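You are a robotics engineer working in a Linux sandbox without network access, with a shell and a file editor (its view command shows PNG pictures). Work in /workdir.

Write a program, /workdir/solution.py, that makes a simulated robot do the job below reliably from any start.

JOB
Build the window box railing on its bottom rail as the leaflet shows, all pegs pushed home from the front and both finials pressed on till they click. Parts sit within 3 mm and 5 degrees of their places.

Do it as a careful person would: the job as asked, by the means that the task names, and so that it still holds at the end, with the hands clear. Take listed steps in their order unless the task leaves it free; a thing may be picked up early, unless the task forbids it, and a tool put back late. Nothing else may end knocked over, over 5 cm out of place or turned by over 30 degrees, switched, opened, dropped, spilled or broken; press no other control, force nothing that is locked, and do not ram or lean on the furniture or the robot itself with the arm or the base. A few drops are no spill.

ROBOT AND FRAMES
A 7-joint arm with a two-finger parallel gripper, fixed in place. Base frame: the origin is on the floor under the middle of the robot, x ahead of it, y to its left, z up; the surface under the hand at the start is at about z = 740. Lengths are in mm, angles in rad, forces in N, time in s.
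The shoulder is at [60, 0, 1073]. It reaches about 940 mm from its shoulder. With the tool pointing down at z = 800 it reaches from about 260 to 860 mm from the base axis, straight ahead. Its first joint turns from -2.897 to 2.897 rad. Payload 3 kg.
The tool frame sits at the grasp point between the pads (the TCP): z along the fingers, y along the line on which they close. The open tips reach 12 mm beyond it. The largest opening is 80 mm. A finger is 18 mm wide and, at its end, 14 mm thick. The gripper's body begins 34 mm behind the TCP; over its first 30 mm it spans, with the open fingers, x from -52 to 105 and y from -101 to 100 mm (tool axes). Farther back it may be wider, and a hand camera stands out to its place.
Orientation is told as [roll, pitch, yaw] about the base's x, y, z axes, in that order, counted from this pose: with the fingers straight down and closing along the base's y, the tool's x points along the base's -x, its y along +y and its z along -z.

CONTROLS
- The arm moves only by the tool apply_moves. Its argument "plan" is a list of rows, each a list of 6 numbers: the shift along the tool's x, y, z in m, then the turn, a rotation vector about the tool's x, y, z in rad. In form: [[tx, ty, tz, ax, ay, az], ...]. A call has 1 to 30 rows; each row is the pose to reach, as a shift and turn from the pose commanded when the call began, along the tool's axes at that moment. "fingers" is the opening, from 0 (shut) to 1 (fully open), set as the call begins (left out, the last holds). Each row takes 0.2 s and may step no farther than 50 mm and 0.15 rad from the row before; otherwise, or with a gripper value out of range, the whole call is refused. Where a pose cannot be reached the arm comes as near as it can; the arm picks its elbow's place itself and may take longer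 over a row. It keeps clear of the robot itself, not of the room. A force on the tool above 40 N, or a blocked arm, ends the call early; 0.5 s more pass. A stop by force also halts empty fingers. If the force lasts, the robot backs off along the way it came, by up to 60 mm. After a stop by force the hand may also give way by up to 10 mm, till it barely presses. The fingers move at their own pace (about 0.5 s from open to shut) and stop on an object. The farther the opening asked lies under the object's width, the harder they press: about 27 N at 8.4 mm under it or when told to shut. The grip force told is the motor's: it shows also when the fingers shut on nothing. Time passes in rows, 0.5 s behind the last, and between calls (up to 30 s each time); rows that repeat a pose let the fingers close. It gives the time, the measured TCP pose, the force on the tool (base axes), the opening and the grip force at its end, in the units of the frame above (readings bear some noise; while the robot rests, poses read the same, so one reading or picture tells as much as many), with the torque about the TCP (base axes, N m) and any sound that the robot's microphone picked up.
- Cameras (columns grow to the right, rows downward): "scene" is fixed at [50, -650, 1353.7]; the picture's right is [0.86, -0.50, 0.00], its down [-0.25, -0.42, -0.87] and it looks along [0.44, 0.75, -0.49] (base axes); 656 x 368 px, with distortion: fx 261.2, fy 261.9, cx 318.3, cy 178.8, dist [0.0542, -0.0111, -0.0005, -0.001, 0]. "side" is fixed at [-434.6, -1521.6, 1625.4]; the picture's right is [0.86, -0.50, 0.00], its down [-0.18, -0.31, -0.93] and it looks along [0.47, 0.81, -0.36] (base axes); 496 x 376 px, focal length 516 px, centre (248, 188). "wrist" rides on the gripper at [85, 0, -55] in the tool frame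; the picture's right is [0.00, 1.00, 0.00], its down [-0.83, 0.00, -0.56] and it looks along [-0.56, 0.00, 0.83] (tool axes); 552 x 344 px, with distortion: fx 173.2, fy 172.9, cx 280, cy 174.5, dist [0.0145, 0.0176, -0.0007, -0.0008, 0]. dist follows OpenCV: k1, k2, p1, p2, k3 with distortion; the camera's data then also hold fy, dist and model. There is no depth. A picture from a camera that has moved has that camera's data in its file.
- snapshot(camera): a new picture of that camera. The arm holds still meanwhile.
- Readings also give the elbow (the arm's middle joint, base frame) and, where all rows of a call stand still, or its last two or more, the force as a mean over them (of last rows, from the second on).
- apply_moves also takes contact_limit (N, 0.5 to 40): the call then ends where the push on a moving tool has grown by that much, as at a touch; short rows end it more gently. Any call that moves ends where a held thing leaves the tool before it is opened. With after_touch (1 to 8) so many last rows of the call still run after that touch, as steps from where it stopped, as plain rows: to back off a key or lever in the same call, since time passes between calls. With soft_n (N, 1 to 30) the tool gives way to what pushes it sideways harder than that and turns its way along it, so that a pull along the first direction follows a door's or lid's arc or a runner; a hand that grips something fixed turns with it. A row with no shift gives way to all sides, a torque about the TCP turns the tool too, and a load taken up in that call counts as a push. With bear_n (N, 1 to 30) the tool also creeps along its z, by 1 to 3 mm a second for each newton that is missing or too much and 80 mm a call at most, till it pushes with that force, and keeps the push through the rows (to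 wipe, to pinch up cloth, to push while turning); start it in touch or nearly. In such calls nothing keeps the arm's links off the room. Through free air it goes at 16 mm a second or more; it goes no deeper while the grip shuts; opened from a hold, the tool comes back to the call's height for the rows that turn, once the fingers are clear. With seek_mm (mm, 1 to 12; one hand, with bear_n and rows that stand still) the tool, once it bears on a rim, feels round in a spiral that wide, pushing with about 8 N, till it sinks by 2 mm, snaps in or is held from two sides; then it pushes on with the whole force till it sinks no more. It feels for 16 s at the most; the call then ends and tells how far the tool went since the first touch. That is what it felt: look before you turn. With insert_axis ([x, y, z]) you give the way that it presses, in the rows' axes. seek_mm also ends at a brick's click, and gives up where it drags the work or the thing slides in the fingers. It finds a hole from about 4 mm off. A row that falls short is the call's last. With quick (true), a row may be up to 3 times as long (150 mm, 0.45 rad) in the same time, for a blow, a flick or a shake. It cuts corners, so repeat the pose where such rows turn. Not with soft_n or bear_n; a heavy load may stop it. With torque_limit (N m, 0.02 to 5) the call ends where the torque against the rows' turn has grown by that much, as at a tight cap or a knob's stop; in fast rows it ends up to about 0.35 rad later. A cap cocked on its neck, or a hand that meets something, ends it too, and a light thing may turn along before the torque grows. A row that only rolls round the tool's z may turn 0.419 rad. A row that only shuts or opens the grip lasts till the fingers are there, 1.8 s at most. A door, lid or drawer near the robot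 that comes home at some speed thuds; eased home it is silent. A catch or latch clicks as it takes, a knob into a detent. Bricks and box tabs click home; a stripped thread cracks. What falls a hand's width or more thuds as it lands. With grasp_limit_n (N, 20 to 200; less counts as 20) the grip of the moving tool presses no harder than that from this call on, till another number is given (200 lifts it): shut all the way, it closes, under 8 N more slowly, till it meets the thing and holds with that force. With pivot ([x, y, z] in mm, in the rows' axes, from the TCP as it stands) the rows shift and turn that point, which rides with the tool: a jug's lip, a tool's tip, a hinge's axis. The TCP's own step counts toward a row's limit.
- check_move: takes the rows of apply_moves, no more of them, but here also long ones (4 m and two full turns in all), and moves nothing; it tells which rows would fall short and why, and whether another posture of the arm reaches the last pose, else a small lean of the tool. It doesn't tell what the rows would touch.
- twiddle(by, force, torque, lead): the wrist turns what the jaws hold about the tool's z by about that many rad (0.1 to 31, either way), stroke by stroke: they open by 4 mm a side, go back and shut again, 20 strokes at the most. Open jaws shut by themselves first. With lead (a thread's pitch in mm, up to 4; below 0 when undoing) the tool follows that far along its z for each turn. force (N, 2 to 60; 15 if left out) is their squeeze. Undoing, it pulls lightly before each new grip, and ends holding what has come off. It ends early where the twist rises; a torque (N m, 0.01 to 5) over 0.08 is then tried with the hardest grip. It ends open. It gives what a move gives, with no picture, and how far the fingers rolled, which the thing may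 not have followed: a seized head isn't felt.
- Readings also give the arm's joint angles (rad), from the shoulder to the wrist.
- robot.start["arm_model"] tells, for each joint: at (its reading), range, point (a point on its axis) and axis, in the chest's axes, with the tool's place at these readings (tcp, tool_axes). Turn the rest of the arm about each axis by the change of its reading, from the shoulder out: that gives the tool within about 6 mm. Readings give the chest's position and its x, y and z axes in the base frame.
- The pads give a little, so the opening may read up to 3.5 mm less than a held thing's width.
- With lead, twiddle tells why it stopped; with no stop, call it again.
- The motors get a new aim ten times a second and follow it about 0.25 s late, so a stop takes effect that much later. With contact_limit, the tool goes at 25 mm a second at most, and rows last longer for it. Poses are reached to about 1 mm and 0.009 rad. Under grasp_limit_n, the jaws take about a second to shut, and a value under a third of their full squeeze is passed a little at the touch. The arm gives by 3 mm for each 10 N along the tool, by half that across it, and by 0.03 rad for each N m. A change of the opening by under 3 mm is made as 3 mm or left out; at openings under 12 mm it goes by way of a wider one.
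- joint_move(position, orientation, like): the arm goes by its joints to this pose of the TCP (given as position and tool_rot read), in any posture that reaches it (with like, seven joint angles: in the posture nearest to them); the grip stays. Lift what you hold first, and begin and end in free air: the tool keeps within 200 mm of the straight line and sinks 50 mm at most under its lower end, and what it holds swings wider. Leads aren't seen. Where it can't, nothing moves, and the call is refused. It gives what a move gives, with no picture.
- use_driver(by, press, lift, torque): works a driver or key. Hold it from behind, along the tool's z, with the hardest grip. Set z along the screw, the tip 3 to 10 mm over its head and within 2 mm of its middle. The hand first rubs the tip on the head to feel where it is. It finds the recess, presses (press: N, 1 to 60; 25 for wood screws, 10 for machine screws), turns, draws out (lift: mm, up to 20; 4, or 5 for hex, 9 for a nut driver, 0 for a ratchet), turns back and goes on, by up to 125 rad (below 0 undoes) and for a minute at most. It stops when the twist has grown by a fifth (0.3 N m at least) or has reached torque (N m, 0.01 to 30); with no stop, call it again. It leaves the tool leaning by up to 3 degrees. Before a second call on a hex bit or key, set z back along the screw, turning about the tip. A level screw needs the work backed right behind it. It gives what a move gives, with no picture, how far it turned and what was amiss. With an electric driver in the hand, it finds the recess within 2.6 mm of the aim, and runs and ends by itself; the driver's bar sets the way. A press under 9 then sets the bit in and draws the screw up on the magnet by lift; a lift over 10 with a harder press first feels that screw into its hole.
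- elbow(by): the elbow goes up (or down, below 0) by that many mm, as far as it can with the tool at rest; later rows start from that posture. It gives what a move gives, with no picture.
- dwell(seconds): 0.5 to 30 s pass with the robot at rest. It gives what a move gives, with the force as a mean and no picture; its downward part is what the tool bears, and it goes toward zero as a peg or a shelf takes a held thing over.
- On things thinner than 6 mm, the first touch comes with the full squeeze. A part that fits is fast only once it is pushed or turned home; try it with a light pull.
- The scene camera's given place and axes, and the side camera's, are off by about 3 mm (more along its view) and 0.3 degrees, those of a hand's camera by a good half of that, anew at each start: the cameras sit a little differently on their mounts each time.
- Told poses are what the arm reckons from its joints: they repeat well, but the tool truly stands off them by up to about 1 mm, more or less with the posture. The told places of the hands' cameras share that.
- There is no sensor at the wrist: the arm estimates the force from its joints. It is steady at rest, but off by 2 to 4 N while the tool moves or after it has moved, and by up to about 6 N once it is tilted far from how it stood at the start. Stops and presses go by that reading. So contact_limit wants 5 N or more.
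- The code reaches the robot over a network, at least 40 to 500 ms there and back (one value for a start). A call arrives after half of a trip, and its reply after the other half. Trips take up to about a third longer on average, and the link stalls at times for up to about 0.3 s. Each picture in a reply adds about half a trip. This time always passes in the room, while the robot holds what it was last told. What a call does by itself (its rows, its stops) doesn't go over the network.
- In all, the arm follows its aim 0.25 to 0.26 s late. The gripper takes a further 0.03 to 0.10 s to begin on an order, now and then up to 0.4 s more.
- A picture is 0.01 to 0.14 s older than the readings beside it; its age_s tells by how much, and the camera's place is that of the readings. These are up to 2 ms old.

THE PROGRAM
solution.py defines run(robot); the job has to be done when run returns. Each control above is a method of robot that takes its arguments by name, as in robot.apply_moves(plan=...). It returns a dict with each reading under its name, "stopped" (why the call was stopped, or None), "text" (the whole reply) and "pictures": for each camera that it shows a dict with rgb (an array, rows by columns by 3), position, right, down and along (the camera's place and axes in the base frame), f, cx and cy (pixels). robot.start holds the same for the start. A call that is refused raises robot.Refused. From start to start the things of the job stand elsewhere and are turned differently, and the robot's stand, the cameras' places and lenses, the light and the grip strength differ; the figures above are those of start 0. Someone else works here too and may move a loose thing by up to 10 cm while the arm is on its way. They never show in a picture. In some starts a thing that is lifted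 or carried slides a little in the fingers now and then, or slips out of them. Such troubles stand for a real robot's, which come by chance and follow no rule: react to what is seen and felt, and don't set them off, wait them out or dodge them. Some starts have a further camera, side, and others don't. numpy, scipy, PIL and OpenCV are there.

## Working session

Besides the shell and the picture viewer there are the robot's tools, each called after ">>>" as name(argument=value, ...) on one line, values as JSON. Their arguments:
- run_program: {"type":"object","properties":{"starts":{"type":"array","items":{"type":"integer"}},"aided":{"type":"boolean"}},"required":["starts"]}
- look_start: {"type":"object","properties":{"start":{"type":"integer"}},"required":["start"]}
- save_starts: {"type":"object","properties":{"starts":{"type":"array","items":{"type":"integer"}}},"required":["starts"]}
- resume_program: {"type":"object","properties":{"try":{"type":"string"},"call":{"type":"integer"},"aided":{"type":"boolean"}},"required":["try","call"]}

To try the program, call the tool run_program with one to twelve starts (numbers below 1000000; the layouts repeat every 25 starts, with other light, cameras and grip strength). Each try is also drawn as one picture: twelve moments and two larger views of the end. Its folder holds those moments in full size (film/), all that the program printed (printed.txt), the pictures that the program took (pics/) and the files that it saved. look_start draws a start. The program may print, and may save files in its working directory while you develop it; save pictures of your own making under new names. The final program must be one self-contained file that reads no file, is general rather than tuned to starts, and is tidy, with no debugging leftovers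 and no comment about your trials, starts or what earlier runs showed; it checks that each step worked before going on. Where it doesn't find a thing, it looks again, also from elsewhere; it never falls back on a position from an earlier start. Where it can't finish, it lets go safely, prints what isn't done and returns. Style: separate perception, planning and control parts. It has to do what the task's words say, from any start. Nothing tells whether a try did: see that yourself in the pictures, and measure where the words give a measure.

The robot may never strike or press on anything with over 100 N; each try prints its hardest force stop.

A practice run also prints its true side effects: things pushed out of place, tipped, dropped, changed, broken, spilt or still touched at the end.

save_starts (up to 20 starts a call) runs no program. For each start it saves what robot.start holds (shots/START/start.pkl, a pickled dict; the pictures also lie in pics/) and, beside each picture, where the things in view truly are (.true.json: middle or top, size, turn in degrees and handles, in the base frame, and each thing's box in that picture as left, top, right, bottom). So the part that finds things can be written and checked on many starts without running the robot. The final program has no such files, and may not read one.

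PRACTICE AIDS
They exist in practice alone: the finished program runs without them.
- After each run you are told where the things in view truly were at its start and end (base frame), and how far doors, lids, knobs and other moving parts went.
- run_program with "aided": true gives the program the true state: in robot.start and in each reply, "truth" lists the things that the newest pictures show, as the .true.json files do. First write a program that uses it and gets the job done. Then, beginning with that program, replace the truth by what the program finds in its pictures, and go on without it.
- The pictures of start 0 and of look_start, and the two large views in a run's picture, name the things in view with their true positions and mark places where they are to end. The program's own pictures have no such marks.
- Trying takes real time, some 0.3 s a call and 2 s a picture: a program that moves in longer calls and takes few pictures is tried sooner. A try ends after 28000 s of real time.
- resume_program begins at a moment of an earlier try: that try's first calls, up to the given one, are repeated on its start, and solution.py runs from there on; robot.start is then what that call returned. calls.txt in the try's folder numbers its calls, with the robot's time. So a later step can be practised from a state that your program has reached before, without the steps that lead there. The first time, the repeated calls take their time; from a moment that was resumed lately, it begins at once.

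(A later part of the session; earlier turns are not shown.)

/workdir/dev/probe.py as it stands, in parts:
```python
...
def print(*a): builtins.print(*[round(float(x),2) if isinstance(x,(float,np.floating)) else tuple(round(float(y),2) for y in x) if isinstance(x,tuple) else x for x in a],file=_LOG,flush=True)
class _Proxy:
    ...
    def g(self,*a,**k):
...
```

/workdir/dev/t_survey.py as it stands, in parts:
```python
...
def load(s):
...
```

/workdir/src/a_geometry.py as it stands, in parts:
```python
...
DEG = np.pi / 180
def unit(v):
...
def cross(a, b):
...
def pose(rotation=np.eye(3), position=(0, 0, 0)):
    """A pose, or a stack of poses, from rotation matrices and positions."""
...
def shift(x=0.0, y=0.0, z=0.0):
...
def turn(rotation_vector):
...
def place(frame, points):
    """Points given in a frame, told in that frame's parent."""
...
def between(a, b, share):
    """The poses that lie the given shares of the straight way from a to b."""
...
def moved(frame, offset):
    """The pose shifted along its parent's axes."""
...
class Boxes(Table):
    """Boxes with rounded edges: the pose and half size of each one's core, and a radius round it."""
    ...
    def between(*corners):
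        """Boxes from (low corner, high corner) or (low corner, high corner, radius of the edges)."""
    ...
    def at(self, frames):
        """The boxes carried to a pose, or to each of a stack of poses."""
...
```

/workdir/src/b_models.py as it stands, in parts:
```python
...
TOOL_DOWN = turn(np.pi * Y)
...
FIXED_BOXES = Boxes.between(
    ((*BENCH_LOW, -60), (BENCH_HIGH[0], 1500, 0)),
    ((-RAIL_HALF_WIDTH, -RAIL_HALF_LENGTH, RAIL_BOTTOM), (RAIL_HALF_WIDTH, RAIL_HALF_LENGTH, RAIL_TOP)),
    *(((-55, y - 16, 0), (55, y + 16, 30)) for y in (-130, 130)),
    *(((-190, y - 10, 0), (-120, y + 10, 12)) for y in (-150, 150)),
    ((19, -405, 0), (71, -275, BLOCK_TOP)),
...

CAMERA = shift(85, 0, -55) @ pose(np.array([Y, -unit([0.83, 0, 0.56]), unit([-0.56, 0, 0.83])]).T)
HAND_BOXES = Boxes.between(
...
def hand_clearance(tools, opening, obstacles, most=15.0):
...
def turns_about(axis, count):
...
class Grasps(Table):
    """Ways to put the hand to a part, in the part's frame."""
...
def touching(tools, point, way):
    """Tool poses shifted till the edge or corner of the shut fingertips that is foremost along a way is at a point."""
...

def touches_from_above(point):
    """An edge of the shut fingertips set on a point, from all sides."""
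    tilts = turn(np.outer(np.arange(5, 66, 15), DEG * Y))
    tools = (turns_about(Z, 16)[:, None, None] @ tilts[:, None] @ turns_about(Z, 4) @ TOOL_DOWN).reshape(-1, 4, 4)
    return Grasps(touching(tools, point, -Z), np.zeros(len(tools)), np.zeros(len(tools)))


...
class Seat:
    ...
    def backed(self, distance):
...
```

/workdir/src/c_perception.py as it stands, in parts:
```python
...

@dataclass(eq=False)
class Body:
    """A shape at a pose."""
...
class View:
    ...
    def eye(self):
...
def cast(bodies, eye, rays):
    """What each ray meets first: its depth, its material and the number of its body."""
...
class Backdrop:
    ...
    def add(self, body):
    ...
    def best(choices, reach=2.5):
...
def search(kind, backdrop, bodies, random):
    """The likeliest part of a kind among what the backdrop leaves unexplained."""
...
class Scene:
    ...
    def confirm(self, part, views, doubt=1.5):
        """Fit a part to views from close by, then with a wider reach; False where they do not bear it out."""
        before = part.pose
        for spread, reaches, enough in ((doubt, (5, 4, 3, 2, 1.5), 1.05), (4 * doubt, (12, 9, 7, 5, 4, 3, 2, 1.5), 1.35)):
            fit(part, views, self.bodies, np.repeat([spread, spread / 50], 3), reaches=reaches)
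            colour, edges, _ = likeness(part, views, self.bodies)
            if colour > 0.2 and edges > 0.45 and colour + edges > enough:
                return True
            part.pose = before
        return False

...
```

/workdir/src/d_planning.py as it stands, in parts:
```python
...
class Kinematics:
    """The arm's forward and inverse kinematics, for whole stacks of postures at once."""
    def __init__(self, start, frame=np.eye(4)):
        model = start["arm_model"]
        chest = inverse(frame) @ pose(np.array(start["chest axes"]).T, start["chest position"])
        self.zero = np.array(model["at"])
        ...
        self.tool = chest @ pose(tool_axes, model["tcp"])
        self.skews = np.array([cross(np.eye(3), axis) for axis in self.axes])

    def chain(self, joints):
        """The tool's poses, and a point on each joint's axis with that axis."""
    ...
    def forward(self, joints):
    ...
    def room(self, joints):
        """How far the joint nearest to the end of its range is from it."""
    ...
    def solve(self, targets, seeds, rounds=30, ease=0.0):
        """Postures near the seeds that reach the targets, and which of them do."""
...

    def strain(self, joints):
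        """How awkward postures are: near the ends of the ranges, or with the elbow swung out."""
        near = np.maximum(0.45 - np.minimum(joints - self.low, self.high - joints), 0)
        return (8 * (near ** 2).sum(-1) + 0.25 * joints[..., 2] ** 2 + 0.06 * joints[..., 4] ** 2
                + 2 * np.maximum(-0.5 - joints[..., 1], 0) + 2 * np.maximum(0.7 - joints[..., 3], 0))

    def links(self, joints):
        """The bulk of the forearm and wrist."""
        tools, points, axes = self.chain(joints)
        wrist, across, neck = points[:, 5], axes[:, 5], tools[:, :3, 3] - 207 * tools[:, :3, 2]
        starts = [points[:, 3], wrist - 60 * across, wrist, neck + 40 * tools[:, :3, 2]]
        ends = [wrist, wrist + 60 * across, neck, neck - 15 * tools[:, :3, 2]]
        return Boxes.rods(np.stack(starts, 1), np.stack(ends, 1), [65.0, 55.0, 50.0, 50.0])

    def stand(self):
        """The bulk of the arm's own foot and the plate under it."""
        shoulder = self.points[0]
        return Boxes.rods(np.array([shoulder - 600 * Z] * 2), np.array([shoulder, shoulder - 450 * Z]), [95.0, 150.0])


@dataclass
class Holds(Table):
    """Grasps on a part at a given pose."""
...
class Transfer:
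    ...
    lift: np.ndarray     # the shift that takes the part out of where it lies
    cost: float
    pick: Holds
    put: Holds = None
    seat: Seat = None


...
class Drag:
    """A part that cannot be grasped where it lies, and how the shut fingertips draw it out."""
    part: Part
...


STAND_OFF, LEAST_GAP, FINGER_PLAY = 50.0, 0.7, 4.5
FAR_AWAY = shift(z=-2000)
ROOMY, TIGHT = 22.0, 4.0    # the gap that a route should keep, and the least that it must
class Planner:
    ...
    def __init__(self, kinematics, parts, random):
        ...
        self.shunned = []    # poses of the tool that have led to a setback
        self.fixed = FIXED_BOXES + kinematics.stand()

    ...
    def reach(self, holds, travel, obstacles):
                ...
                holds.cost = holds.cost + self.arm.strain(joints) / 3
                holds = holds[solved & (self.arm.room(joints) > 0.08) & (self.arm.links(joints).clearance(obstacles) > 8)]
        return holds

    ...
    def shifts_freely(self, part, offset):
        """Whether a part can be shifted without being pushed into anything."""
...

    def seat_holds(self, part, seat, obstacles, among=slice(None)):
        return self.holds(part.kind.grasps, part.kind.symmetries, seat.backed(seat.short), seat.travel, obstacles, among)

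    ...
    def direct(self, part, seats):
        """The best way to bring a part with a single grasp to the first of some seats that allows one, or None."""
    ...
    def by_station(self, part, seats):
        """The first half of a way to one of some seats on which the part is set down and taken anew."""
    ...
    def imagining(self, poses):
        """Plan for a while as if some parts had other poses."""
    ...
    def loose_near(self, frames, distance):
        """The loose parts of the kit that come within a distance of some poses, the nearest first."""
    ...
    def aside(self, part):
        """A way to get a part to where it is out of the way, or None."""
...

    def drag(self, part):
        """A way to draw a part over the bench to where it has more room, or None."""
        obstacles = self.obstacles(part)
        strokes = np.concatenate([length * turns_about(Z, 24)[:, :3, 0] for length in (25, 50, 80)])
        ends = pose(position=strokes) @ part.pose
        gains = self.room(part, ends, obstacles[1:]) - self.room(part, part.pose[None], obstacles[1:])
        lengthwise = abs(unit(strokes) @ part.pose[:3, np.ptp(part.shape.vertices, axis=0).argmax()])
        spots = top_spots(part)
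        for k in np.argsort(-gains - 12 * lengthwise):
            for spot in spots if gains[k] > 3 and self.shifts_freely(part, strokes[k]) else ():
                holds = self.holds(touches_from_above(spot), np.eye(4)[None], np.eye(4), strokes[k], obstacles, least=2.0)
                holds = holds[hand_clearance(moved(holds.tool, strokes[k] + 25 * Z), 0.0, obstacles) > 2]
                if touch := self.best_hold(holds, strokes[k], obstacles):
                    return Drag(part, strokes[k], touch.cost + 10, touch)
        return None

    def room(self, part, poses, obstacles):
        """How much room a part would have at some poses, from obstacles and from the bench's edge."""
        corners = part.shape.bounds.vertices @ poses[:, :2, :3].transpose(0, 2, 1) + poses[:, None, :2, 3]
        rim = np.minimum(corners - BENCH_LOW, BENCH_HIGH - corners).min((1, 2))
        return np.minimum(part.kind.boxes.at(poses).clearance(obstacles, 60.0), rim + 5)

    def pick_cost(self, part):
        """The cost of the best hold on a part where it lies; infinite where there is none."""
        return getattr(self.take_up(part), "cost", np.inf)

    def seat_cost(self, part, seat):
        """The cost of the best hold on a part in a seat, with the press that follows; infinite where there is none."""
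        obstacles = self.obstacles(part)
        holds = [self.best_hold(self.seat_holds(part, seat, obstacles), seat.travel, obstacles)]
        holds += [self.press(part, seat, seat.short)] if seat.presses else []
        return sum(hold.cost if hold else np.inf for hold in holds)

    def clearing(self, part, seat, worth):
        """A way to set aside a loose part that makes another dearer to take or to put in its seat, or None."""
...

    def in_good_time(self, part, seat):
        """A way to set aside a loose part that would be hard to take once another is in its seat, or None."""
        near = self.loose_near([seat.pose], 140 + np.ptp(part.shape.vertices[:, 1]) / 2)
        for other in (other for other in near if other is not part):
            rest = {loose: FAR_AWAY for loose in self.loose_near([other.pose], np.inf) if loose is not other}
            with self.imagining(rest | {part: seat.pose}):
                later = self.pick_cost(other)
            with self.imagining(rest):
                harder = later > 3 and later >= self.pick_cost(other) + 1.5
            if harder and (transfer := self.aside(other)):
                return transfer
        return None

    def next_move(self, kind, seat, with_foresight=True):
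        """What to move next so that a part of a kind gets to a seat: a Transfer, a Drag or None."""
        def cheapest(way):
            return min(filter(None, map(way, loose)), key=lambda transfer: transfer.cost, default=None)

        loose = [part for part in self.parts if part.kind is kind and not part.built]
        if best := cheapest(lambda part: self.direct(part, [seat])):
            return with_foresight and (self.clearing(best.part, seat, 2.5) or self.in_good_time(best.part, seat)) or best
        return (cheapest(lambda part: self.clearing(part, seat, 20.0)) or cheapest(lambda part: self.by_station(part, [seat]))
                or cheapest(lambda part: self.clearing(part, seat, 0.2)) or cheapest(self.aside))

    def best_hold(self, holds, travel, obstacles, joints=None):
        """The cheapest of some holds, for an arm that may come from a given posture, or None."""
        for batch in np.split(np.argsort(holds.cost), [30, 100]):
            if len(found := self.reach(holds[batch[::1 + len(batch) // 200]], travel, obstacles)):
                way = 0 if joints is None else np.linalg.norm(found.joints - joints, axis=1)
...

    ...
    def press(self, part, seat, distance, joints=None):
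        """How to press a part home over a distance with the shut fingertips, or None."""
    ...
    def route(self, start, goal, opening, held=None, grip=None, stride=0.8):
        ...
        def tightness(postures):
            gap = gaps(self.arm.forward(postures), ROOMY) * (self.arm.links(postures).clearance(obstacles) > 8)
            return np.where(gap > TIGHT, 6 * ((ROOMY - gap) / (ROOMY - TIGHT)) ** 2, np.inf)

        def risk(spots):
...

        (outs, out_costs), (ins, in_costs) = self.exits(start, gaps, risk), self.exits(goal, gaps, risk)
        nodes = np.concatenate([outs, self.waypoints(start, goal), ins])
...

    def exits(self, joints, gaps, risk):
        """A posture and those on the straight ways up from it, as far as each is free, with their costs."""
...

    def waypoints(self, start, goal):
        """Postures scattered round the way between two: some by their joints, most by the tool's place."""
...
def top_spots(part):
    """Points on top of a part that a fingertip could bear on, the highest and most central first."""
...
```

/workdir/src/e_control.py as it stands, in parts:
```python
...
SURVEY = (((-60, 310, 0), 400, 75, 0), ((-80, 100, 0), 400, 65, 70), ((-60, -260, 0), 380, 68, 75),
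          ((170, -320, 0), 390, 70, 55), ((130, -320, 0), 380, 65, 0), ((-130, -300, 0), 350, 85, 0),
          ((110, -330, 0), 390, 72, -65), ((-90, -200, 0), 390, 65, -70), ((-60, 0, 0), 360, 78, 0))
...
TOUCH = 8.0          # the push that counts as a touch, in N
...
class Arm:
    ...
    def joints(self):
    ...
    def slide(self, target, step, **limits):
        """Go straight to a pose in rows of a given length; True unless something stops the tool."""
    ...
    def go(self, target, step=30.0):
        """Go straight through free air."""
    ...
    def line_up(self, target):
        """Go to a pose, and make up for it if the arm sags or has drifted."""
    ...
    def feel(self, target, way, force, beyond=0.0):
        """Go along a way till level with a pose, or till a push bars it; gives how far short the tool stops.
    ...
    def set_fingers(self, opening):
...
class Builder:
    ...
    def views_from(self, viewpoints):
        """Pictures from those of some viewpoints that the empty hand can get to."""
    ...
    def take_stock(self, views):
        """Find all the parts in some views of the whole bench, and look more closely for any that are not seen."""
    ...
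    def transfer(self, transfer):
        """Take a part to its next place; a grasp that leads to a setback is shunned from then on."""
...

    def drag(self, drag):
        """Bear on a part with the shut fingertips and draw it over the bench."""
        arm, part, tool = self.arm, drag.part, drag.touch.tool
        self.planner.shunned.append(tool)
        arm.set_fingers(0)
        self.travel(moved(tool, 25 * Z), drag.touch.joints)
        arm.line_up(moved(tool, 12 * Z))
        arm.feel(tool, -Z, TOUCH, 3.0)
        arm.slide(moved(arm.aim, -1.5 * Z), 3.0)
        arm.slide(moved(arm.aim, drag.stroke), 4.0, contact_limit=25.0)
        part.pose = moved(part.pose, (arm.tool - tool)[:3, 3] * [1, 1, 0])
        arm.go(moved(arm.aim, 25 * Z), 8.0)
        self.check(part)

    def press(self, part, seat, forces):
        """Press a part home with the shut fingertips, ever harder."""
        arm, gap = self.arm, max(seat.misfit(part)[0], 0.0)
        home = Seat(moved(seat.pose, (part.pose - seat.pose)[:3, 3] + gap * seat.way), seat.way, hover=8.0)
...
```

```bash
cd /workdir && for n in 12 13 14 15 16 17 18 19; do cp runs/010_start$n/lay.pkl dev/lay$n.pkl; done; grep -h REFUSED runs/010_start1[2-9]/log.txt runs/011*/log.txt | cut -c1-330 | head -40; python - <<'E'
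import pickle
for s in (0,1,2,17,19):
    d=pickle.load(open(f'/workdir/shots/{s}/start.pkl','rb')); print(d['chest position'],d['chest axes'][0],d['arm_model']['point'][0], d['joint angles'])
print(d['arm_model'])
E
```

```text
  # 103 joint_move REFUSED it found no way there; nothing moved
  # 61 joint_move REFUSED it found no way there; nothing moved
  # 62 joint_move REFUSED it found no way there; nothing moved
  # 64 joint_move REFUSED it found no way there; nothing moved
  # 65 joint_move REFUSED it found no way there; nothing moved
  # 106 joint_move REFUSED it found no way there; nothing moved
  # 107 joint_move REFUSED it found no way there; nothing moved
  # 359 joint_move REFUSED it found no way there; nothing moved
  # 361 joint_move REFUSED it found no way there; nothing moved
  # 173 joint_move REFUSED it found no way there; nothing moved FROM [-0.038, -0.756, -1.122, 2.915, -1.056, 0.44, -0.012] TO [-0.691, -0.903, -0.408, 2.971, -0.391, 0.761, 0.215]
  # 330 joint_move REFUSED it found no way there; nothing moved FROM [-0.195, -0.815, -0.243, 2.958, 0.799, 0.326, 0.565] TO [-0.375, -0.98, -0.399, 2.936, 0.4, 0.515, 0.152]
  # 660 joint_move REFUSED it found no way there; nothing moved FROM [-1.201, -0.883, 0.082, 2.937, -1.62, 0.361, -0.112] TO [-0.769, -0.904, -0.372, 2.958, -1.401, 0.653, -0.7]
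  # 107 joint_move REFUSED it found no way there; nothing moved FROM [0.002, -0.665, 0.67, 2.827, 0.443, 0.838, -1.878] TO [-0.135, -1.009, 1.072, 2.924, 0.966, 0.958, -2.199]
  # 108 joint_move REFUSED it found no way there; nothing moved FROM [0.002, -0.665, 0.67, 2.827, 0.443, 0.838, -1.878] TO [-0.135, -1.009, 1.072, 2.924, 0.966, 0.958, -2.199]
  # 109 joint_move REFUSED it found no way there; nothing moved FROM [0.002, -0.665, 0.67, 2.827, 0.443, 0.838, -1.878] TO [-0.135, -1.009, 1.072, 2.924, 0.966, 0.958, -2.199]
  # 110 joint_move REFUSED it found no way there; nothing moved FROM [0.002, -0.665, 0.67, 2.827, 0.443, 0.838, -1.878] TO [-0.12, -1.063, 0.921, 2.866, 0.817, 1.076, -2.163]
  # 148 joint_move REFUSED it found no way there; nothing moved FROM [0.147, -0.702, 0.995, 2.803, -2.079, 0.857, -0.035] TO [0.033, -0.934, 1.026, 2.737, -1.301, 0.619, -0.591]
  # 150 joint_move REFUSED it found no way there; nothing moved FROM [0.227, -0.794, 0.939, 2.829, -2.023, 0.785, -0.094] TO [-0.036, -1.017, 0.844, 2.808, -1.242, 0.465, -0.342]
  # 151 joint_move REFUSED it found no way there; nothing moved FROM [0.227, -0.794, 0.939, 2.829, -2.023, 0.785, -0.094] TO [0.018, -0.761, 1.122, 2.663, -1.485, 0.826, -0.39]
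  # 153 joint_move REFUSED it found no way there; nothing moved FROM [0.311, -0.876, 0.915, 2.873, -1.932, 0.74, -0.162] TO [0.095, -0.805, 1.101, 2.779, -1.536, 0.816, -0.302]
  # 154 joint_move REFUSED it found no way there; nothing moved FROM [0.311, -0.876, 0.915, 2.873, -1.932, 0.74, -0.162] TO [0.373, -0.923, 1.009, 2.964, -1.257, 0.817, -0.194]
  # 155 joint_move REFUSED it found no way there; nothing moved FROM [0.311, -0.876, 0.915, 2.873, -1.932, 0.74, -0.162] TO [0.099, -1.058, 1.07, 2.899, -1.182, 0.664, 0.407]
  # 156 joint_move REFUSED it found no way there; nothing moved FROM [0.311, -0.876, 0.915, 2.873, -1.932, 0.74, -0.162] TO [0.215, -0.762, 1.197, 2.902, -1.445, 0.883, -0.013]
  # 159 joint_move REFUSED it found no way there; nothing moved FROM [0.386, -0.972, 0.869, 2.826, -1.306, 0.775, -0.447] TO [0.018, -1.281, 1.08, 2.883, -1.042, 0.667, -0.104]
  # 404 joint_move REFUSED it found no way there; nothing moved FROM [0.246, -0.747, 0.78, 2.815, 2.744, 0.433, -1.885] TO [-0.393, -0.956, 1.417, 2.897, 2.181, 0.251, -1.695]
  # 405 joint_move REFUSED it found no way there; nothing moved FROM [0.246, -0.747, 0.78, 2.815, 2.744, 0.433, -1.885] TO [-0.393, -0.956, 1.417, 2.897, 2.181, 0.251, -1.695]
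  # 406 joint_move REFUSED it found no way there; nothing moved FROM [0.246, -0.747, 0.78, 2.815, 2.744, 0.433, -1.885] TO [-0.277, -1.012, 1.325, 2.803, 2.699, 0.484, -1.869]
  # 407 joint_move REFUSED it found no way there; nothing moved FROM [0.246, -0.747, 0.78, 2.815, 2.744, 0.433, -1.885] TO [-0.153, -1.051, 1.151, 2.931, 2.441, 0.421, -1.814]
  # 433 joint_move REFUSED it found no way there; nothing moved FROM [0.056, -0.632, 0.656, 2.77, -0.709, 0.728, -0.487] TO [-0.369, -1.044, 1.259, 2.853, -0.009, 0.455, -0.766]
  # 435 joint_move REFUSED it found no way there; nothing moved FROM [0.291, -0.799, 0.614, 2.639, -0.487, 1.066, -0.658] TO [-0.01, -1.282, 0.932, 2.706, 0.289, 0.853, -0.743]
  # 436 joint_move REFUSED it found no way there; nothing moved FROM [0.291, -0.799, 0.614, 2.639, -0.487, 1.066, -0.658] TO [-0.108, -1.184, 0.882, 2.696, 0.029, 0.85, -0.786]
  # 440 joint_move REFUSED it found no way there; nothing moved FROM [0.136, -0.848, 0.75, 2.742, 0.278, 0.761, -1.061] TO [0.018, -0.831, 0.848, 2.773, 0.709, 0.629, -1.367]
  # 516 joint_move REFUSED it found no way there; nothing moved FROM [2.382, 0.88, -1.384, 2.414, -1.089, 1.028, -2.513] TO [2.495, 1.142, -1.465, 2.659, -1.582, 0.805, -2.231]
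  # 517 joint_move REFUSED it found no way there; nothing moved FROM [2.382, 0.88, -1.384, 2.414, -1.089, 1.028, -2.513] TO [2.379, 1.098, -1.29, 2.52, -1.494, 1.109, -2.209]
  # 518 joint_move REFUSED it found no way there; nothing moved FROM [2.382, 0.88, -1.384, 2.414, -1.089, 1.028, -2.513] TO [2.376, 1.105, -1.306, 2.521, -1.531, 1.103, -2.201]
  # 520 joint_move REFUSED it found no way there; nothing moved FROM [2.267, 0.239, -1.216, 2.395, -1.478, 1.55, -2.494] TO [2.468, 1.03, -1.444, 2.538, -1.513, 1.073, -2.305]
  # 526 joint_move REFUSED it found no way there; nothing moved FROM [-0.347, -0.543, 1.045, 2.642, 2.089, 1.185, -1.733] TO [-0.154, -1.132, 1.291, 2.705, 2.753, 0.803, -1.075]
  # 527 joint_move REFUSED it found no way there; nothing moved FROM [-0.347, -0.543, 1.045, 2.642, 2.089, 1.185, -1.733] TO [-0.154, -1.132, 1.291, 2.705, 2.753, 0.803, -1.075]
  # 528 joint_move REFUSED it found no way there; nothing moved FROM [-0.347, -0.543, 1.045, 2.642, 2.089, 1.185, -1.733] TO [-0.273, -0.902, 1.186, 2.692, 2.486, 0.991, -1.331]
  # 529 joint_move REFUSED it found no way there; nothing moved FROM [-0.347, -0.543, 1.045, 2.642, 2.089, 1.185, -1.733] TO [-0.103, -0.85, 1.098, 2.761, 2.306, 0.984, -1.418]
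[-0.2, -0.1, 1072.9] [1.0, -0.0002, 0.0] [60.0, 0.0, 0.0] [0.03, -0.628, 0.007, 2.656, 0.003, 1.11, 0.031]
[-0.0, -0.1, 1073.0] [1.0, 0.0004, 0.0] [60.0, 0.0, 0.0] [1.494, -0.04, 0.51, 2.3, 0.026, 0.874, 1.988]
[0.0, -0.1, 1073.0] [1.0, 0.0, 0.0] [60.0, 0.0, 0.0] [1.258, -0.281, 0.213, 2.417, 0.07, 1.0, 1.424]
[-0.1, 0.1, 1073.0] [1.0, 0.0, 0.0] [60.0, 0.0, 0.0] [0.319, -0.508, 0.009, 2.553, 0.005, 1.096, 0.326]
[0.0, -0.1, 1073.0] [1.0, 0.0, 0.0] [60.0, 0.0, 0.0] [0.939, -0.016, 0.005, 2.229, 0.0, 0.927, 0.944]
{'at': [0.93829, -0.01536, 0.00489, 2.22913, -0.00017, 0.92764, 0.94352], 'range': [[-2.86234, 2.86234], [-1.72788, 1.72788], [-2.86234, 2.86234], [0.10472, 3.03687], [-2.86234, 2.86234], [-0.57596, 3.12414], [-3.64774, 2.07694]], 'point': [[60.0, 0.0, 0.0], [60.0, 0.0, 0.0], [57.1, -3.9, 316.0], [105.6, 62.9, 317.2], [315.1, 351.7, 153.0], [315.1, 351.7, 153.0], [366.8, 422.9, 46.1]], 'axis': [[0.0, 0.0, 1.0], [-0.8066, 0.5911, 0.0], [-0.0091, -0.0124, 0.9999], [-0.8095, 0.5872, -0.0001], [0.47, 0.6478, -0.5995], [-0.8095, 0.5871, -0.0001], [0.0003, 0.0002, -1.0]], 'slides': [False, False, False, False, False, False, False], 'tcp': [366.8, 422.9, -53.9], 'tool_axes': [[-1.0, 0.0002, -0.0003], [0.0002, 1.0, 0.0002], [0.0003, 0.0002, -1.0]]}
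```

View /workdir/start0/pics/000_side.png

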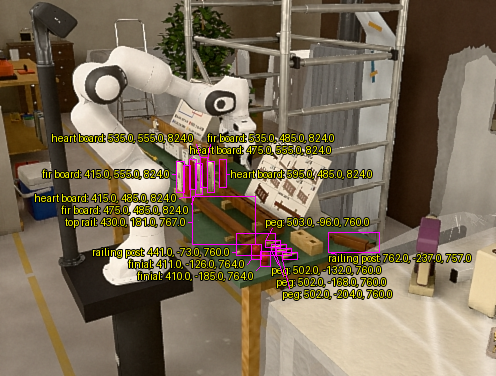

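```bash
cd /workdir && python - <<'E'
import re
p='src/d_planning.py'; s=open(p).read()
s=s.replace('''        self.skews = np.array([cross(np.eye(3), axis) for axis in self.axes])
''','''        self.skews = np.array([cross(np.eye(3), axis) for axis in self.axes])
        self.mast, self.foot = MAST.at(chest), FOOT.at(chest)
''')
old=s[s.index('    def strain(self, joints):'):s.index('@dataclass\nclass Holds')]
new='''    def strain(self, joints):
        """How awkward postures are: near the ends of the ranges, with the elbow swung out, or folded tight."""
        near = np.maximum(0.45 - np.minimum(joints - self.low, self.high - joints), 0)
        return (8 * (near ** 2).sum(-1) + 0.25 * joints[..., 2] ** 2 + 0.06 * joints[..., 4] ** 2
                + 2 * np.maximum(-0.5 - joints[..., 1], 0) + 2 * np.maximum(0.7 - joints[..., 3], 0)
                + 8 * np.maximum(joints[..., 3] - 2.72, 0))

    def clearance(self, joints, obstacles, most=15.0):
        """The least gap from the forearm and wrist to some obstacles, and from the upper arm to the mast."""
        tools, points, axes = self.chain(joints)
        shoulder, elbow, wrist, neck = points[:, 1], points[:, 3], points[:, 5], tools[:, :3, 3] - 207 * tools[:, :3, 2]
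        rods = ((shoulder, shoulder + 290 * axes[:, 2], 65.0), (elbow - 55 * axes[:, 3], elbow + 55 * axes[:, 3], 75.0),
                (elbow, wrist, 65.0), (wrist - 60 * axes[:, 5], wrist + 60 * axes[:, 5], 55.0), (wrist, neck, 50.0),
                (neck + 40 * tools[:, :3, 2], neck - 15 * tools[:, :3, 2], 50.0))
        upper, lower = (Boxes.rods(np.stack(starts, 1), np.stack(ends, 1), radii)
                        for starts, ends, radii in (zip(*rods[:2]), zip(*rods[2:])))
        return np.minimum(upper.clearance(self.mast, most), lower.clearance(obstacles, most))


'''
s=s.replace(old,new)
s=s.replace("self.fixed = FIXED_BOXES + kinematics.stand()","self.fixed = FIXED_BOXES + kinematics.mast + kinematics.foot")
s=s.replace("(self.arm.links(joints).clearance(obstacles) > 8)","(self.arm.clearance(joints, obstacles) > 8)")
s=s.replace("(self.arm.links(postures).clearance(obstacles) > 8)","(self.arm.clearance(postures, obstacles) > 8)")
open(p,'w').write(s)
p='src/b_models.py'; s=open(p).read()
s=s.replace('''CAMERA = shift(85''','''# The robot's own stand, in the chest's frame.
MAST = Boxes.between(((-210, 125, -400), (-120, 215, 600), 45))
FOOT = Boxes.between(((-228, -218, -450), (228, 218, -315), 15), ((-55, -115, -450), (175, 115, 100), 115),
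                     ((-100, -160, -160), (220, 160, 160), 160))

CAMERA = shift(85''')
open(p,'w').write(s)
E
cat > dev/t_self.py <<'E'
import os; os.environ['OMP_NUM_THREADS']='1'
from lib import *
from S import *
import re,ast
d=pickle.load(open('/workdir/shots/0/start.pkl','rb')); K=Kinematics(d); O=K.mast+K.foot
def gaps(q):
    q=np.atleast_2d(q); return K.clearance(q,O,60.),hand_clearance(K.forward(q),80,O,60.)
for f in sorted(glob.glob('/workdir/runs/01[0-9]*/log.txt')):
    o=[]
    for l in open(f):
        m=re.search(r'REFUSED.*FROM (\[.*?\]) TO (\[.*?\])',l)
        if m:
            a,b=map(ast.literal_eval,m.groups()); g=gaps(np.linspace(a,b,12)); o.append(f'{g[0][0]:.0f}>{g[0].min():.0f}/{g[1].min():.0f}')
    if o: print(f[14:26],' '.join(o))
for f in sorted(glob.glob('/workdir/runs/011*/self.pkl')):
    fr,st,out=pickle.load(open(f,'rb')); q=np.array([o[1] for o in out]); blocked=np.array([bool(o[2]) and 'body' in str(o[2]) or 'itself' in str(o[2]) for o in out]); a,h=gaps(q); g=np.minimum(a,h)
    print('blocked',np.sort(g[blocked]).round()); print('free pct',np.percentile(g[~blocked],[0,2,5,10,25,50]).round())
for n in range(12,20):
    q=np.array([pickle.load(open(f,'rb'))['reading']['joint angles'] for f in sorted(glob.glob(f'/workdir/runs/010_start{n}/s[0-9]*.pkl'))]); a,h=gaps(q); print(n,np.sort(np.minimum(a,h))[:10].round(),'j4',np.sort(q[:,3])[-5:])
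E
cd dev && python t_self.py
```

```text
011_start17/ -16>-60/44 -27>-44/60 -24>-56/60
011_start19/ -28>-77/52 -28>-77/52 -28>-77/52 -28>-73/53 -18>-39/60 4>-57/60 4>-44/60 -6>-26/60 -6>-30/60 -6>-20/60 -6>-13/60 5>-45/60 5>-117/60 5>-117/60 5>-103/60 5>-70/60 -17>-119/60 19>-52/60 19>-54/60 -15>-44/60 -47>-92/60 -47>-72/60 -47>-72/60 52>-79/60 -20>-105/60 -20>-105/60 -20>-114/60 -20>-82/60 -12>-80/60 -12>-80/60 -12>-37/60 -12>-17/60 43>-15/60 43>-15/60
blocked [-65. -65. -59. -53. -52. -48. -47. -47. -47. -47. -47. -47. -47. -46. -45. -43. -31. -19. -12.  -7.   7.]
free pct [-81. -72. -58. -53. -46. -24.]
blocked [-71. -70. -64. -63. -63. -55. -53. -48. -48. -47. -47. -47. -47. -47. -46. -42. -34. -31.  -6.]
free pct [-81. -77. -66. -55. -47. -23.]
12 [-20. -20.  18.  21.  25.  25.  28.  28.  29.  30.] j4 [2.74 2.76 2.77 2.93 2.93]
13 [41. 42. 59. 60. 60. 60. 60. 60. 60. 60.] j4 [2.52 2.52 2.56 2.65 2.66]
14 [-10.  -8.  -4.  -3.  -1.  -1.   5.  11.  12.  13.] j4 [2.83 2.85 2.85 2.88 2.89]
15 [21. 28. 36. 37. 45. 49. 49. 49. 54. 55.] j4 [2.63 2.68 2.68 2.72 2.75]
16 [11. 23. 33. 37. 59. 60. 60. 60. 60. 60.] j4 [2.34 2.34 2.34 2.41 2.56]
17 [ 2.  7. 22. 60. 60. 60. 60. 60. 60. 60.] j4 [2.48 2.5  2.67 2.82 2.84]
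18 [53. 53. 56. 60. 60. 60. 60. 60. 60. 60.] j4 [2.51 2.54 2.57 2.59 2.59]
19 [-23. -17. -16. -10.   2.   3.   3.   5.  10.  18.] j4 [2.84 2.89 2.91 2.92 2.94]
```

```bash
cd /workdir/dev && cat > t_self2.py <<'E'
import os; os.environ['OMP_NUM_THREADS']='1'
from lib import *
from S import *
import re,ast
d=pickle.load(open('/workdir/shots/0/start.pkl','rb')); K=Kinematics(d); O=K.mast+K.foot; M=K.mast; NONE=M.at(shift(z=9000))
def comp(q):
    q=np.atleast_2d(q); K.mast=M; up=K.clearance(q,NONE,99.); K.mast=NONE
    return np.array([up]+[K.clearance(q,O[k:k+1],99.) for k in range(4)]+[hand_clearance(K.forward(q),80,O[k:k+1],99.) for k in range(4)]).T
print('upper-mast | lower: mast plate col sph | hand: mast plate col sph')
for f in sorted(glob.glob('/workdir/runs/011*/log.txt')):
    seen=set()
    for l in open(f):
        m=re.search(r'REFUSED.*FROM (\[.*?\]) TO (\[.*?\])',l)
        if m and m.group(1) not in seen:
            seen.add(m.group(1)); a,b=map(ast.literal_eval,m.groups()); print('R',comp(a)[0].astype(int)[:5],comp(b)[0].astype(int)[:5])
F=[]
for f in sorted(glob.glob('/workdir/runs/011*/self.pkl')):
    fr,st,out=pickle.load(open(f,'rb')); q=np.array([o[1] for o in out]); blocked=np.array([bool(o[2]) and 'body' in str(o[2]) or 'itself' in str(o[2]) for o in out]); c=comp(q)
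    for r,qq in zip(c[blocked],q[blocked]): print('B',r.astype(int),qq[3])
    F.append(c[~blocked])
print('free min',np.concatenate(F).min(0).astype(int))
E
python t_self2.py
```

```text
upper-mast | lower: mast plate col sph | hand: mast plate col sph
R [ 52  99  99  37 -16] [-60 -28  99  28 -30]
R [-14  45  99  31 -27] [-43   9  99  37 -21]
R [ -8  51  99  29 -24] [-48 -30  99  23 -30]
R [-27  29  99  62   5] [-73 -49  99  35 -18]
R [-18  18  99  66  10] [-38 -22  99  80  24]
R [ 3 19 99 60  4] [-57 -21  99  65   9]
R [28 23 99 50 -5] [-25  -7  99  70  15]
R [54 20 99 61  5] [ -8 -45  99  45  -8]
R [ 4 40 99 64  7] [-103  -85   99   30  -11]
R [-16  42  99  75  17] [-113  -99   99   51   -1]
R [19 51 99 99 44] [-18 -51  99  86  31]
R [-15  21  99  81  23] [-44   2  99  74  17]
R [-47   5  99  99  78] [-92 -39  99  88  40]
R [51 99 99 99 81] [-79 -28  99  99  61]
R [-19  31  99  99  43] [-59 -82  99  83  31]
R [-12  23  99  99  84] [-42 -80  99  77  28]
R [99 99 99 99 42] [ 99  99  99  34 -15]
B [ 99  99  99 -48 -48  99  67   3  37] 3.033
B [ 15  69  99 -16 -65  99  99  32  -4] 3.032
B [99 99 99 39 -6 99 99 68 47] 2.847
B [ 99  99  99 -34 -46  99  97  65  67] 3.032
B [ 23  95  99   6 -43  99  99  99  70] 3.018
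B [ 99  99  99   7 -46  99  99  68  31] 3.03
B [99 99 99 36  6 99 99 72 84] 2.815
B [ 99  99  90 -40 -53  99  98  42  45] 3.033
B [-34  26  99  10 -47  99  99  85  39] 3.033
B [ 99  99  99  20 -31  99  99  88  38] 2.939
B [ 19  99  99  35 -12  99  99  70  24] 2.861
B [ 99  99  99  24 -18  99  99  99  68] 2.925
B [ 99  99  99  -9 -58  99  99 -12 -37] 3.018
B [ 99  99  99  -1 -52  99  99  69  22] 3.033
B [-31  27  99  11 -47  99  99  76  29] 3.033
B [ 57  99  99   4 -44  99  99  29  -3] 2.965
B [-16  51  99   2 -47  99  99  85  40] 3.033
B [ 43  99  99   8 -47  99  99  99  69] 3.033
B [ 44  99  99 -13 -64  99  99 -12 -46] 3.053
B [ 66  99  99   1 -47  99  99  85  39] 3.033
B [ 62  99  99   3 -47  99  97  99  86] 3.033
B [ 99  99  49 -14 -30  99  53  95  99] 2.972
B [ 99  99  99  -9 -47  99  78  20  47] 3.035
B [ 21  84  99 -20 -69  99  99  -3 -31] 3.03
B [-36  -6  99   8 -46  99  99  99  71] 3.032
B [ 33  21  99   7 -47  99  99  99  51] 3.033
B [-21  42  99 -18 -70  99  99  37  -7] 3.03
B [99 99 99 41 -5 99 99 89 53] 2.862
B [ 99  99  99   1 -46  99  99  74  51] 3.03
B [ 99  99  75 -29 -47  99  69  77  67] 3.03
B [ 40  27  99  -8 -54  99  99  76  57] 3.033
B [ 99  99  99 -14 -63  99  99 -18 -60] 3.009
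B [ 39  75  99   6 -46  99  99  43  35] 3.032
B [ 99  99  99   7 -46  99  89  58  46] 3.032
B [ 99  99  99   8 -41  99  99  69  67] 3.014
B [-31  11  99   5 -46  99  99  51  44] 3.032
B [ 99  99  99  -1 -52  99  99   5   2] 3.053
B [ 99  58  99 -11 -63  99  99 -40 -62] 2.995
B [ 99  99  99   8 -33  99  99  99  95] 2.983
B [ 99  99  99 -10 -64  99  99  56   5] 3.032
free min [-44  -3  45 -40 -80  52  53 -48 -74]
```

```bash
cd /workdir && python - <<'E'
p='src/b_models.py'; s=open(p).read()
s=s.replace("MAST = Boxes.between(((-210, 125, -400), (-120, 215, 600), 45))","MAST = Boxes.between(((-205, 130, -400), (-125, 210, 600), 40))")
s=s.replace("""((-55, -115, -450), (175, 115, 100), 115),
                     ((-100, -160, -160), (220, 160, 160), 160))""","""((-45, -105, -450), (165, 105, 100), 105),
                     ((-85, -145, -145), (205, 145, 145), 145))""")
old=s[s.index('def touches_from_above'):s.index('@dataclass(eq=False)\nclass Kind')]
new='''def touches(point, way):
    """The shut fingertips set on a point from above, or against it from the side, in all attitudes."""
    tilts = turn(np.outer(np.arange(5, 66, 15), DEG * Y))
    tools = (turns_about(Z, 16)[:, None, None] @ tilts[:, None] @ turns_about(Z, 4) @ TOOL_DOWN).reshape(-1, 4, 4)
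    tools = touching(tools, point, -Z)
    if not way[2]:
        tools[:, :2] = touching(tools, point, way)[:, :2]
        tools = tools[(tools[:, :3, 2] @ way > -0.1) & (abs(tools[:, :3, :2].transpose(0, 2, 1) @ cross(Z, way)).max(1) > 0.97)]
    return Grasps(tools, np.zeros(len(tools)), np.zeros(len(tools)))


'''
s=s.replace(old,new)
open(p,'w').write(s)

p='src/d_planning.py'; s=open(p).read()
s=s.replace('''    def seat_holds(self, part, seat, obstacles, among=slice(None)):
        return self.holds(''','''    def in_the_way(self, part, seat):
        """The loose parts that lie where a part has to pass on its way into a seat."""
        path = part.kind.boxes.at(between(seat.pose, seat.backed(seat.depth + seat.hover), np.linspace(0, 1, 5)))
        return [other for other in self.loose_near([seat.pose], 300)
                if other is not part and path.clearance(other.kind.boxes.at(other.pose), 3.0).min() < 1.5]

    def seat_holds(self, part, seat, obstacles, among=slice(None)):
        among = slice(0) if seat.depth and self.in_the_way(part, seat) else among
        return self.holds(''')
old=s[s.index('    def drag(self, part):'):s.index('    def room(self, part, poses')]
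new='''    def drag(self, part):
        """A way to push or draw a part over the bench to where it has more room, or None."""
        obstacles = self.obstacles(part)
        strokes = np.concatenate([length * turns_about(Z, 24)[:, :3, 0] for length in (25, 50, 80)])
        ends = pose(position=strokes) @ part.pose
        gains = self.room(part, ends, obstacles[1:]) - self.room(part, part.pose[None], obstacles[1:])
        lengthwise = abs(unit(strokes) @ part.pose[:3, np.ptp(part.shape.vertices, axis=0).argmax()])
        order = np.argsort(self.random.normal(0, 4, len(gains)) - gains - 12 * lengthwise)
        strokes = [strokes[k] for k in order if gains[k] > 3 and self.shifts_freely(part, strokes[k])]
        for way_of_touching in (self.from_behind, self.from_above):
            for stroke in strokes:
                holds, travel = way_of_touching(part, stroke, obstacles)
                holds = holds[hand_clearance(moved(holds.tool, travel) @ shift(z=-25), 0.0, obstacles) > 2]
                if touch := self.best_hold(holds, travel, obstacles):
                    return Drag(part, travel, touch.cost + 10, touch, way_of_touching == self.from_above)
        return None

    def from_behind(self, part, stroke, obstacles):
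        """Ways to set the fingertips down behind a part, and the shift that then pushes it by a stroke."""
        way, corners = unit(stroke), place(part.pose, part.shape.bounds.points)
        middle = (corners.min(0) + corners.max(0)) / 2
        reach = 300 - cast([part], middle - 300 * way, way[None])[0][0]
        spot = moved(pose(position=middle), -(reach + PUSH_RUN_UP) * way)[:3, 3] * [1, 1, 0] + (corners[:, 2].min() + 3) * Z
        holds = self.holds(touches(spot, way), np.eye(4)[None], np.eye(4), stroke + PUSH_RUN_UP * way, obstacles, least=2.0)
        for back in (0, 15, 30):
            holds = holds[hand_clearance(holds.tool @ shift(z=-back), 0.0, part.kind.boxes.at(part.pose)) > 2]
        return holds, stroke + PUSH_RUN_UP * way

    def from_above(self, part, stroke, obstacles):
        """Ways to set the fingertips on top of a part, and the shift that then draws it by a stroke."""
        grasps = reduce(add, [touches(spot, -Z) for spot in top_spots(part)])
        return self.holds(grasps, np.eye(4)[None], np.eye(4), stroke, obstacles, least=2.0), stroke

'''
s=s.replace(old,new)
s=s.replace('''    cost: float
    touch: Holds
''','''    cost: float
    touch: Holds
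    bearing: bool        # whether they bear on its top; if not they push it from behind
''')
s=s.replace("how the shut fingertips draw it out","how the shut fingertips get it out")
s=s.replace("FAR_AWAY = shift(z=-2000)","PUSH_RUN_UP = 5.0\nFAR_AWAY = shift(z=-2000)")
old=s[s.index('    def in_good_time'):s.index('    def best_hold')]
new='''    def in_good_time(self, part, seat):
        """A way to set aside a loose part that would be hard to take once another is in its seat, or None."""
        near = self.loose_near([seat.pose], 140 + np.ptp(part.shape.vertices[:, 1]) / 2)
        for other in (other for other in near if other is not part):
            rest = [loose for loose in self.loose_near([other.pose], np.inf) if loose is not other]
            for gone in (rest, [loose for loose in rest if loose.kind is part.kind]):
                gone = dict.fromkeys(gone, FAR_AWAY)
                with self.imagining(gone | {part: seat.pose}):
                    later = self.pick_cost(other)
                with self.imagining(gone):
                    harder = later > 3 and later >= self.pick_cost(other) + 1.5
                if harder and (transfer := self.aside(other)):
                    return transfer
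        return None

    def next_move(self, kind, seat, with_foresight=True):
        """What to move next so that a part of a kind gets to a seat: a Transfer, a Drag or None."""
        def cheapest(way):
            return min(filter(None, map(way, loose)), key=lambda transfer: transfer.cost, default=None)

        loose = [part for part in self.parts if part.kind is kind and not part.built]
        if best := cheapest(lambda part: self.direct(part, [seat])):
            return with_foresight and (self.clearing(best.part, seat, 2.5) or self.in_good_time(best.part, seat)) or best
        return (cheapest(lambda part: next(filter(None, map(self.aside, self.in_the_way(part, seat))), None))
                or cheapest(lambda part: self.clearing(part, seat, 20.0)) or cheapest(lambda part: self.by_station(part, [seat]))
                or cheapest(lambda part: self.clearing(part, seat, 0.2)) or cheapest(self.aside))

'''
s=s.replace(old,new)
old=s[s.index('    def exits('):s.index('    def waypoints')]
new='''    def exits(self, joints, gaps, risk, obstacles):
        """A posture and those on the straight ways out of it, as far as each is free, with their costs."""
        tool, found = self.arm.forward(joints), [(joints, 0.01)]
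        outward = unit((tool[:3, 3] - self.arm.points[0]) * [1, 1, 0])
        for way in unit([Z, 2 * Z - tool[:3, 2], Z - tool[:3, 2], Z - X, Z + X, 0.3 * Z - tool[:3, 2], 0.6 * Z + outward]):
            frames = pose(position=np.outer(np.arange(0, 400, 8.0), way)) @ tool
            postures, solved = self.arm.solve(frames, joints, 14)
            gap, arm_gap = gaps(frames, 15.0), self.arm.clearance(postures, obstacles)
            free = np.cumprod(solved & (self.arm.room(postures) > min(0.05, self.arm.room(joints) - 0.01))
                              & (gap > min(gap[0], 3.0) - 0.7) & (arm_gap > min(arm_gap[0], 8.0) - 8))
            costs = np.cumsum(risk(frames[:, :3, 3]) / 60 + np.exp(-gap.clip(0) / 3))
            found += list(zip(postures, costs))[3:free.sum():4 if way[2] == 1 else 6]
        return map(np.array, zip(*found))

'''
s=s.replace(old,new)
s=s.replace("(outs, out_costs), (ins, in_costs) = self.exits(start, gaps, risk), self.exits(goal, gaps, risk)","(outs, out_costs), (ins, in_costs) = (self.exits(end, gaps, risk, obstacles) for end in (start, goal))")
open(p,'w').write(s)
E
sed -n 1,60p src/a_geometry.py; grep -n "def cast" -A22 src/c_perception.py
```

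```text
"""Build the window box railing on its bottom rail, in the order of the leaflet.

The file has five parts: geometry (poses and solids), models (the kit, the bench and the
hand), perception, planning and control. Lengths are in mm, angles in rad, and a pose is a
4 x 4 matrix.
"""
import itertools
from collections import Counter
from contextlib import contextmanager, suppress
from dataclasses import dataclass, field
from functools import lru_cache

import cv2
import numpy as np
from scipy import linalg, ndimage
from scipy.sparse.csgraph import dijkstra
from scipy.spatial.transform import Rotation

# ======================================================================================
# GEOMETRY
# ======================================================================================

X, Y, Z = np.eye(3)
DEG = np.pi / 180


def unit(v):
    v = np.asarray(v, float)
    return v / np.maximum(np.linalg.norm(v, axis=-1, keepdims=True), 1e-12)


def cross(a, b):
    return np.stack([a[..., 1] * b[..., 2] - a[..., 2] * b[..., 1],
                     a[..., 2] * b[..., 0] - a[..., 0] * b[..., 2],
                     a[..., 0] * b[..., 1] - a[..., 1] * b[..., 0]], -1)


def pose(rotation=np.eye(3), position=(0, 0, 0)):
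    """A pose, or a stack of poses, from rotation matrices and positions."""
    rotation, position = np.asarray(rotation, float), np.asarray(position, float)
    result = np.zeros(np.broadcast_shapes(rotation.shape[:-2], position.shape[:-1]) + (4, 4))
    result[..., :3, :3], result[..., :3, 3], result[..., 3, 3] = rotation, position, 1
    return result


def shift(x=0.0, y=0.0, z=0.0):
    result = np.eye(4)
    result[:3, 3] = x, y, z
    return result


def turn(rotation_vector):
    return pose(Rotation.from_rotvec(rotation_vector).as_matrix())


def inverse(frame):
    back = np.swapaxes(frame[..., :3, :3], -1, -2)
    return pose(back, -(back @ frame[..., :3, 3:])[..., 0])


135:def cast(bodies, eye, rays):
136-    """What each ray meets first: its depth, its material and the number of its body."""
137-    depth = np.full(len(rays), np.inf)
138-    material, number = np.full(len(rays), OTHER), np.full(len(rays), -1)
139-    for k, body in enumerate(bodies):
140-        axes = body.pose[:3, :3]
141-        reach, stuff = body.shape.hit((eye - body.pose[:3, 3]) @ axes, rays @ axes)
142-        nearer = reach < depth
143-        depth[nearer], material[nearer], number[nearer] = reach[nearer], stuff[nearer], k
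144-    return depth, material, number
145-
146-
147-def visible_edges(view, body, bodies):
148-    """The edge samples of a body that the view shows, with what lies on either side."""
149-    points, tangents, outward, kind, material = body.shape.edges(place(inverse(body.pose), view.eye))
150-    points = place(body.pose, points)
151-    tangents, outward = tangents @ body.pose[:3, :3].T, outward @ body.pose[:3, :3].T
152-    pixels, depth = view.project(points)
153-    across = unit(cross(points - view.eye, tangents))
154-    across *= np.sign((across * outward).sum(1))[:, None]
155-    along = view.project(points + 0.1 * tangents)[0] - pixels
156-    normals = unit(along[:, ::-1] * [1, -1])
157-    normals *= np.sign((normals * (view.project(points + 0.1 * across)[0] - pixels)).sum(1))[:, None]
```

```bash
cd /workdir && python - <<'E'
p='src/b_models.py'; s=open(p).read()
old=s[s.index('def touches(point, way)'):s.index('@dataclass(eq=False)\nclass Kind')]
new='''def fingertip_attitudes():
    tilts = turn(np.outer(np.arange(5, 66, 15), DEG * Y))
    return (turns_about(Z, 24)[:, None, None] @ tilts[:, None] @ turns_about(Z, 4) @ TOOL_DOWN).reshape(-1, 4, 4)


def touches_from_above(points):
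    """An edge of the shut fingertips set on some points, from all sides."""
    tools = np.concatenate([touching(fingertip_attitudes(), point, -Z) for point in points])
    return Grasps(tools, np.zeros(len(tools)), np.zeros(len(tools)))


def touches_from_behind(point, way):
    """The shut fingertips set square to a level way behind a point; best so that their very ends lead."""
    tools = touching(fingertip_attitudes(), point, -Z)
    tools[:, :2] = touching(tools, point, way)[:, :2]
    tools = tools[(way @ tools[:, :3, 2].T > -0.1) & (abs(way @ tools[:, :3, :2]).min(1) < 0.2)]
    blunt = way @ tools[:, :3, 2].T < 0.3 + 0.25 * abs(way @ tools[:, :3, 1].T)
    return Grasps(tools, np.zeros(len(tools)), 5.0 * blunt)


'''
s=s.replace(old,new)
open(p,'w').write(s)
p='src/d_planning.py'; s=open(p).read()
old=s[s.index('    def from_behind('):s.index('    def room(self, part, poses')]
new='''    def from_behind(self, part, stroke, obstacles):
        """Ways to set the fingertips down behind a part, and the shift that then pushes it by a stroke."""
        way, corners = unit(stroke), place(part.pose, part.shape.bounds.points)
        foot = np.append((corners.min(0) + corners.max(0))[:2] / 2, max(corners[:, 2].min(), 0) + 3.5)
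        reach = 900 - cast([part], foot - 900 * way, unit(900 * way + np.outer([0, 5, 10], Z)))[0].min()
        grasps, travel = touches_from_behind(foot - (max(reach, 0) + RUN_UP) * way, way), stroke + RUN_UP * way
        for back in (0, 15, 30):
            grasps = grasps[hand_clearance(grasps.tool @ shift(z=-back), 0.0, part.kind.boxes.at(part.pose)) > 2]
        return self.holds(grasps, np.eye(4)[None], np.eye(4), travel, obstacles, least=1.5), travel

    def from_above(self, part, stroke, obstacles):
        """Ways to set the fingertips on top of a part, and the shift that then draws it by a stroke."""
        return self.holds(touches_from_above(top_spots(part)), np.eye(4)[None], np.eye(4), stroke, obstacles, least=2.0), stroke

'''
s=s.replace(old,new)
s=s.replace("PUSH_RUN_UP = 5.0\n","RUN_UP = 7.0               # how far behind a part the fingertips come down to push it\n")
open(p,'w').write(s)
p='src/e_control.py'; s=open(p).read()
old=s[s.index('    def drag(self, drag)'):s.index('    def press(self, part, seat, forces)')]
new='''    def drag(self, drag):
        """Push a part over the bench with the shut fingertips, or bear on it and draw it."""
        arm, part, tool = self.arm, drag.part, drag.touch.tool
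        self.planner.shunned.append(tool)
        arm.set_fingers(0)
        self.travel(tool @ shift(z=-STAND_OFF), drag.touch.joints)
        arm.line_up(tool @ shift(z=-26))
        if arm.feel(tool, tool[:3, 2], TOUCH, 3.0 * drag.bearing) < 5:
            arm.slide(moved(arm.aim, -1.5 * drag.bearing * Z), 3.0)
            arm.slide(moved(arm.aim, drag.stroke), 4.0, contact_limit=20.0)
            part.pose = moved(part.pose, (arm.tool - tool)[:3, 3] * [1, 1, 0])
        arm.go(arm.aim @ shift(z=-25), 8.0)
        views = self.views_from(SURVEY)
        self.scene.parts.remove(part)
        self.take_stock(views)

'''
s=s.replace(old,new)
open(p,'w').write(s)
p='src/c_perception.py'; s=open(p).read()
s=s.replace('''            if colour > 0.2 and edges > 0.45 and colour + edges > enough:
''','''            sunk = place(part.pose, part.shape.bounds.points)[:, 2].min() < -6
            if colour > 0.2 and edges > 0.45 and colour + edges > enough and not sunk:
''')
open(p,'w').write(s)
E
grep -n "bounds" src/a_geometry.py | head; cd dev; (python t_plan.py 19 2 17 > /tmp/p1.txt 2>&1 &) ; python t_plan.py 8 14 12 > /tmp/p2.txt 2>&1; sleep 20; cat /tmp/p1.txt /tmp/p2.txt
```

```text
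220:        self.bounds = brick(self.vertices.min(0), self.vertices.max(0), None)
225:        near = np.flatnonzero(np.isfinite(self.bounds.hit(eye, rays)))
== 19
  finial -45,-203,25 > 153,-253,24 c0.3 tilt 11,9 2s  | total 49 route mean/max [0.68 3.35 3.18] [1.38 7.   5.  ]
== 2
  DRAG peg 51,-200,7 by -6,-24,0
  rough peg w31.0 tilt 5
  peg 45,-224,7 > 170,-313,7 c0.4 tilt 5,4 5s  | total 55 route mean/max [0.62 3.35 3.18] [1.1 6.  6. ]
== 17
  post 143,-289,17 > 196,-339,17 c3.6 tilt 10,10 3s 
  peg -62,-353,21 > -10,-200,45 c2.0 tilt 22,27 9s  | total 60 route mean/max [0.62 3.71 3.18] [1.67 6.   5.  ]
== 8
  finial -47,-209,25 > 154,-295,24 c0.3 tilt 1,0 2s  | total 49 route mean/max [0.67 3.41 3.  ] [1.48 6.   5.  ]
== 14
  FAIL upper pegs [] | total 42 route mean/max [0.71 4.   3.93] [1.79 8.   8.  ]
== 12
  DRAG peg -82,-231,7 by 22,-13,0
  DRAG peg -61,-244,7 by 22,12,0
  rough peg w31.0 tilt 9
  peg -39,-231,7 > 140,-311,7 c0.7 tilt 9,5 6s 
  finial -89,-198,25 > -215,-321,24 c0.8 tilt 20,20 5s  | total 73 route mean/max [0.64 3.61 3.22] [1.89 5.   5.  ]
```

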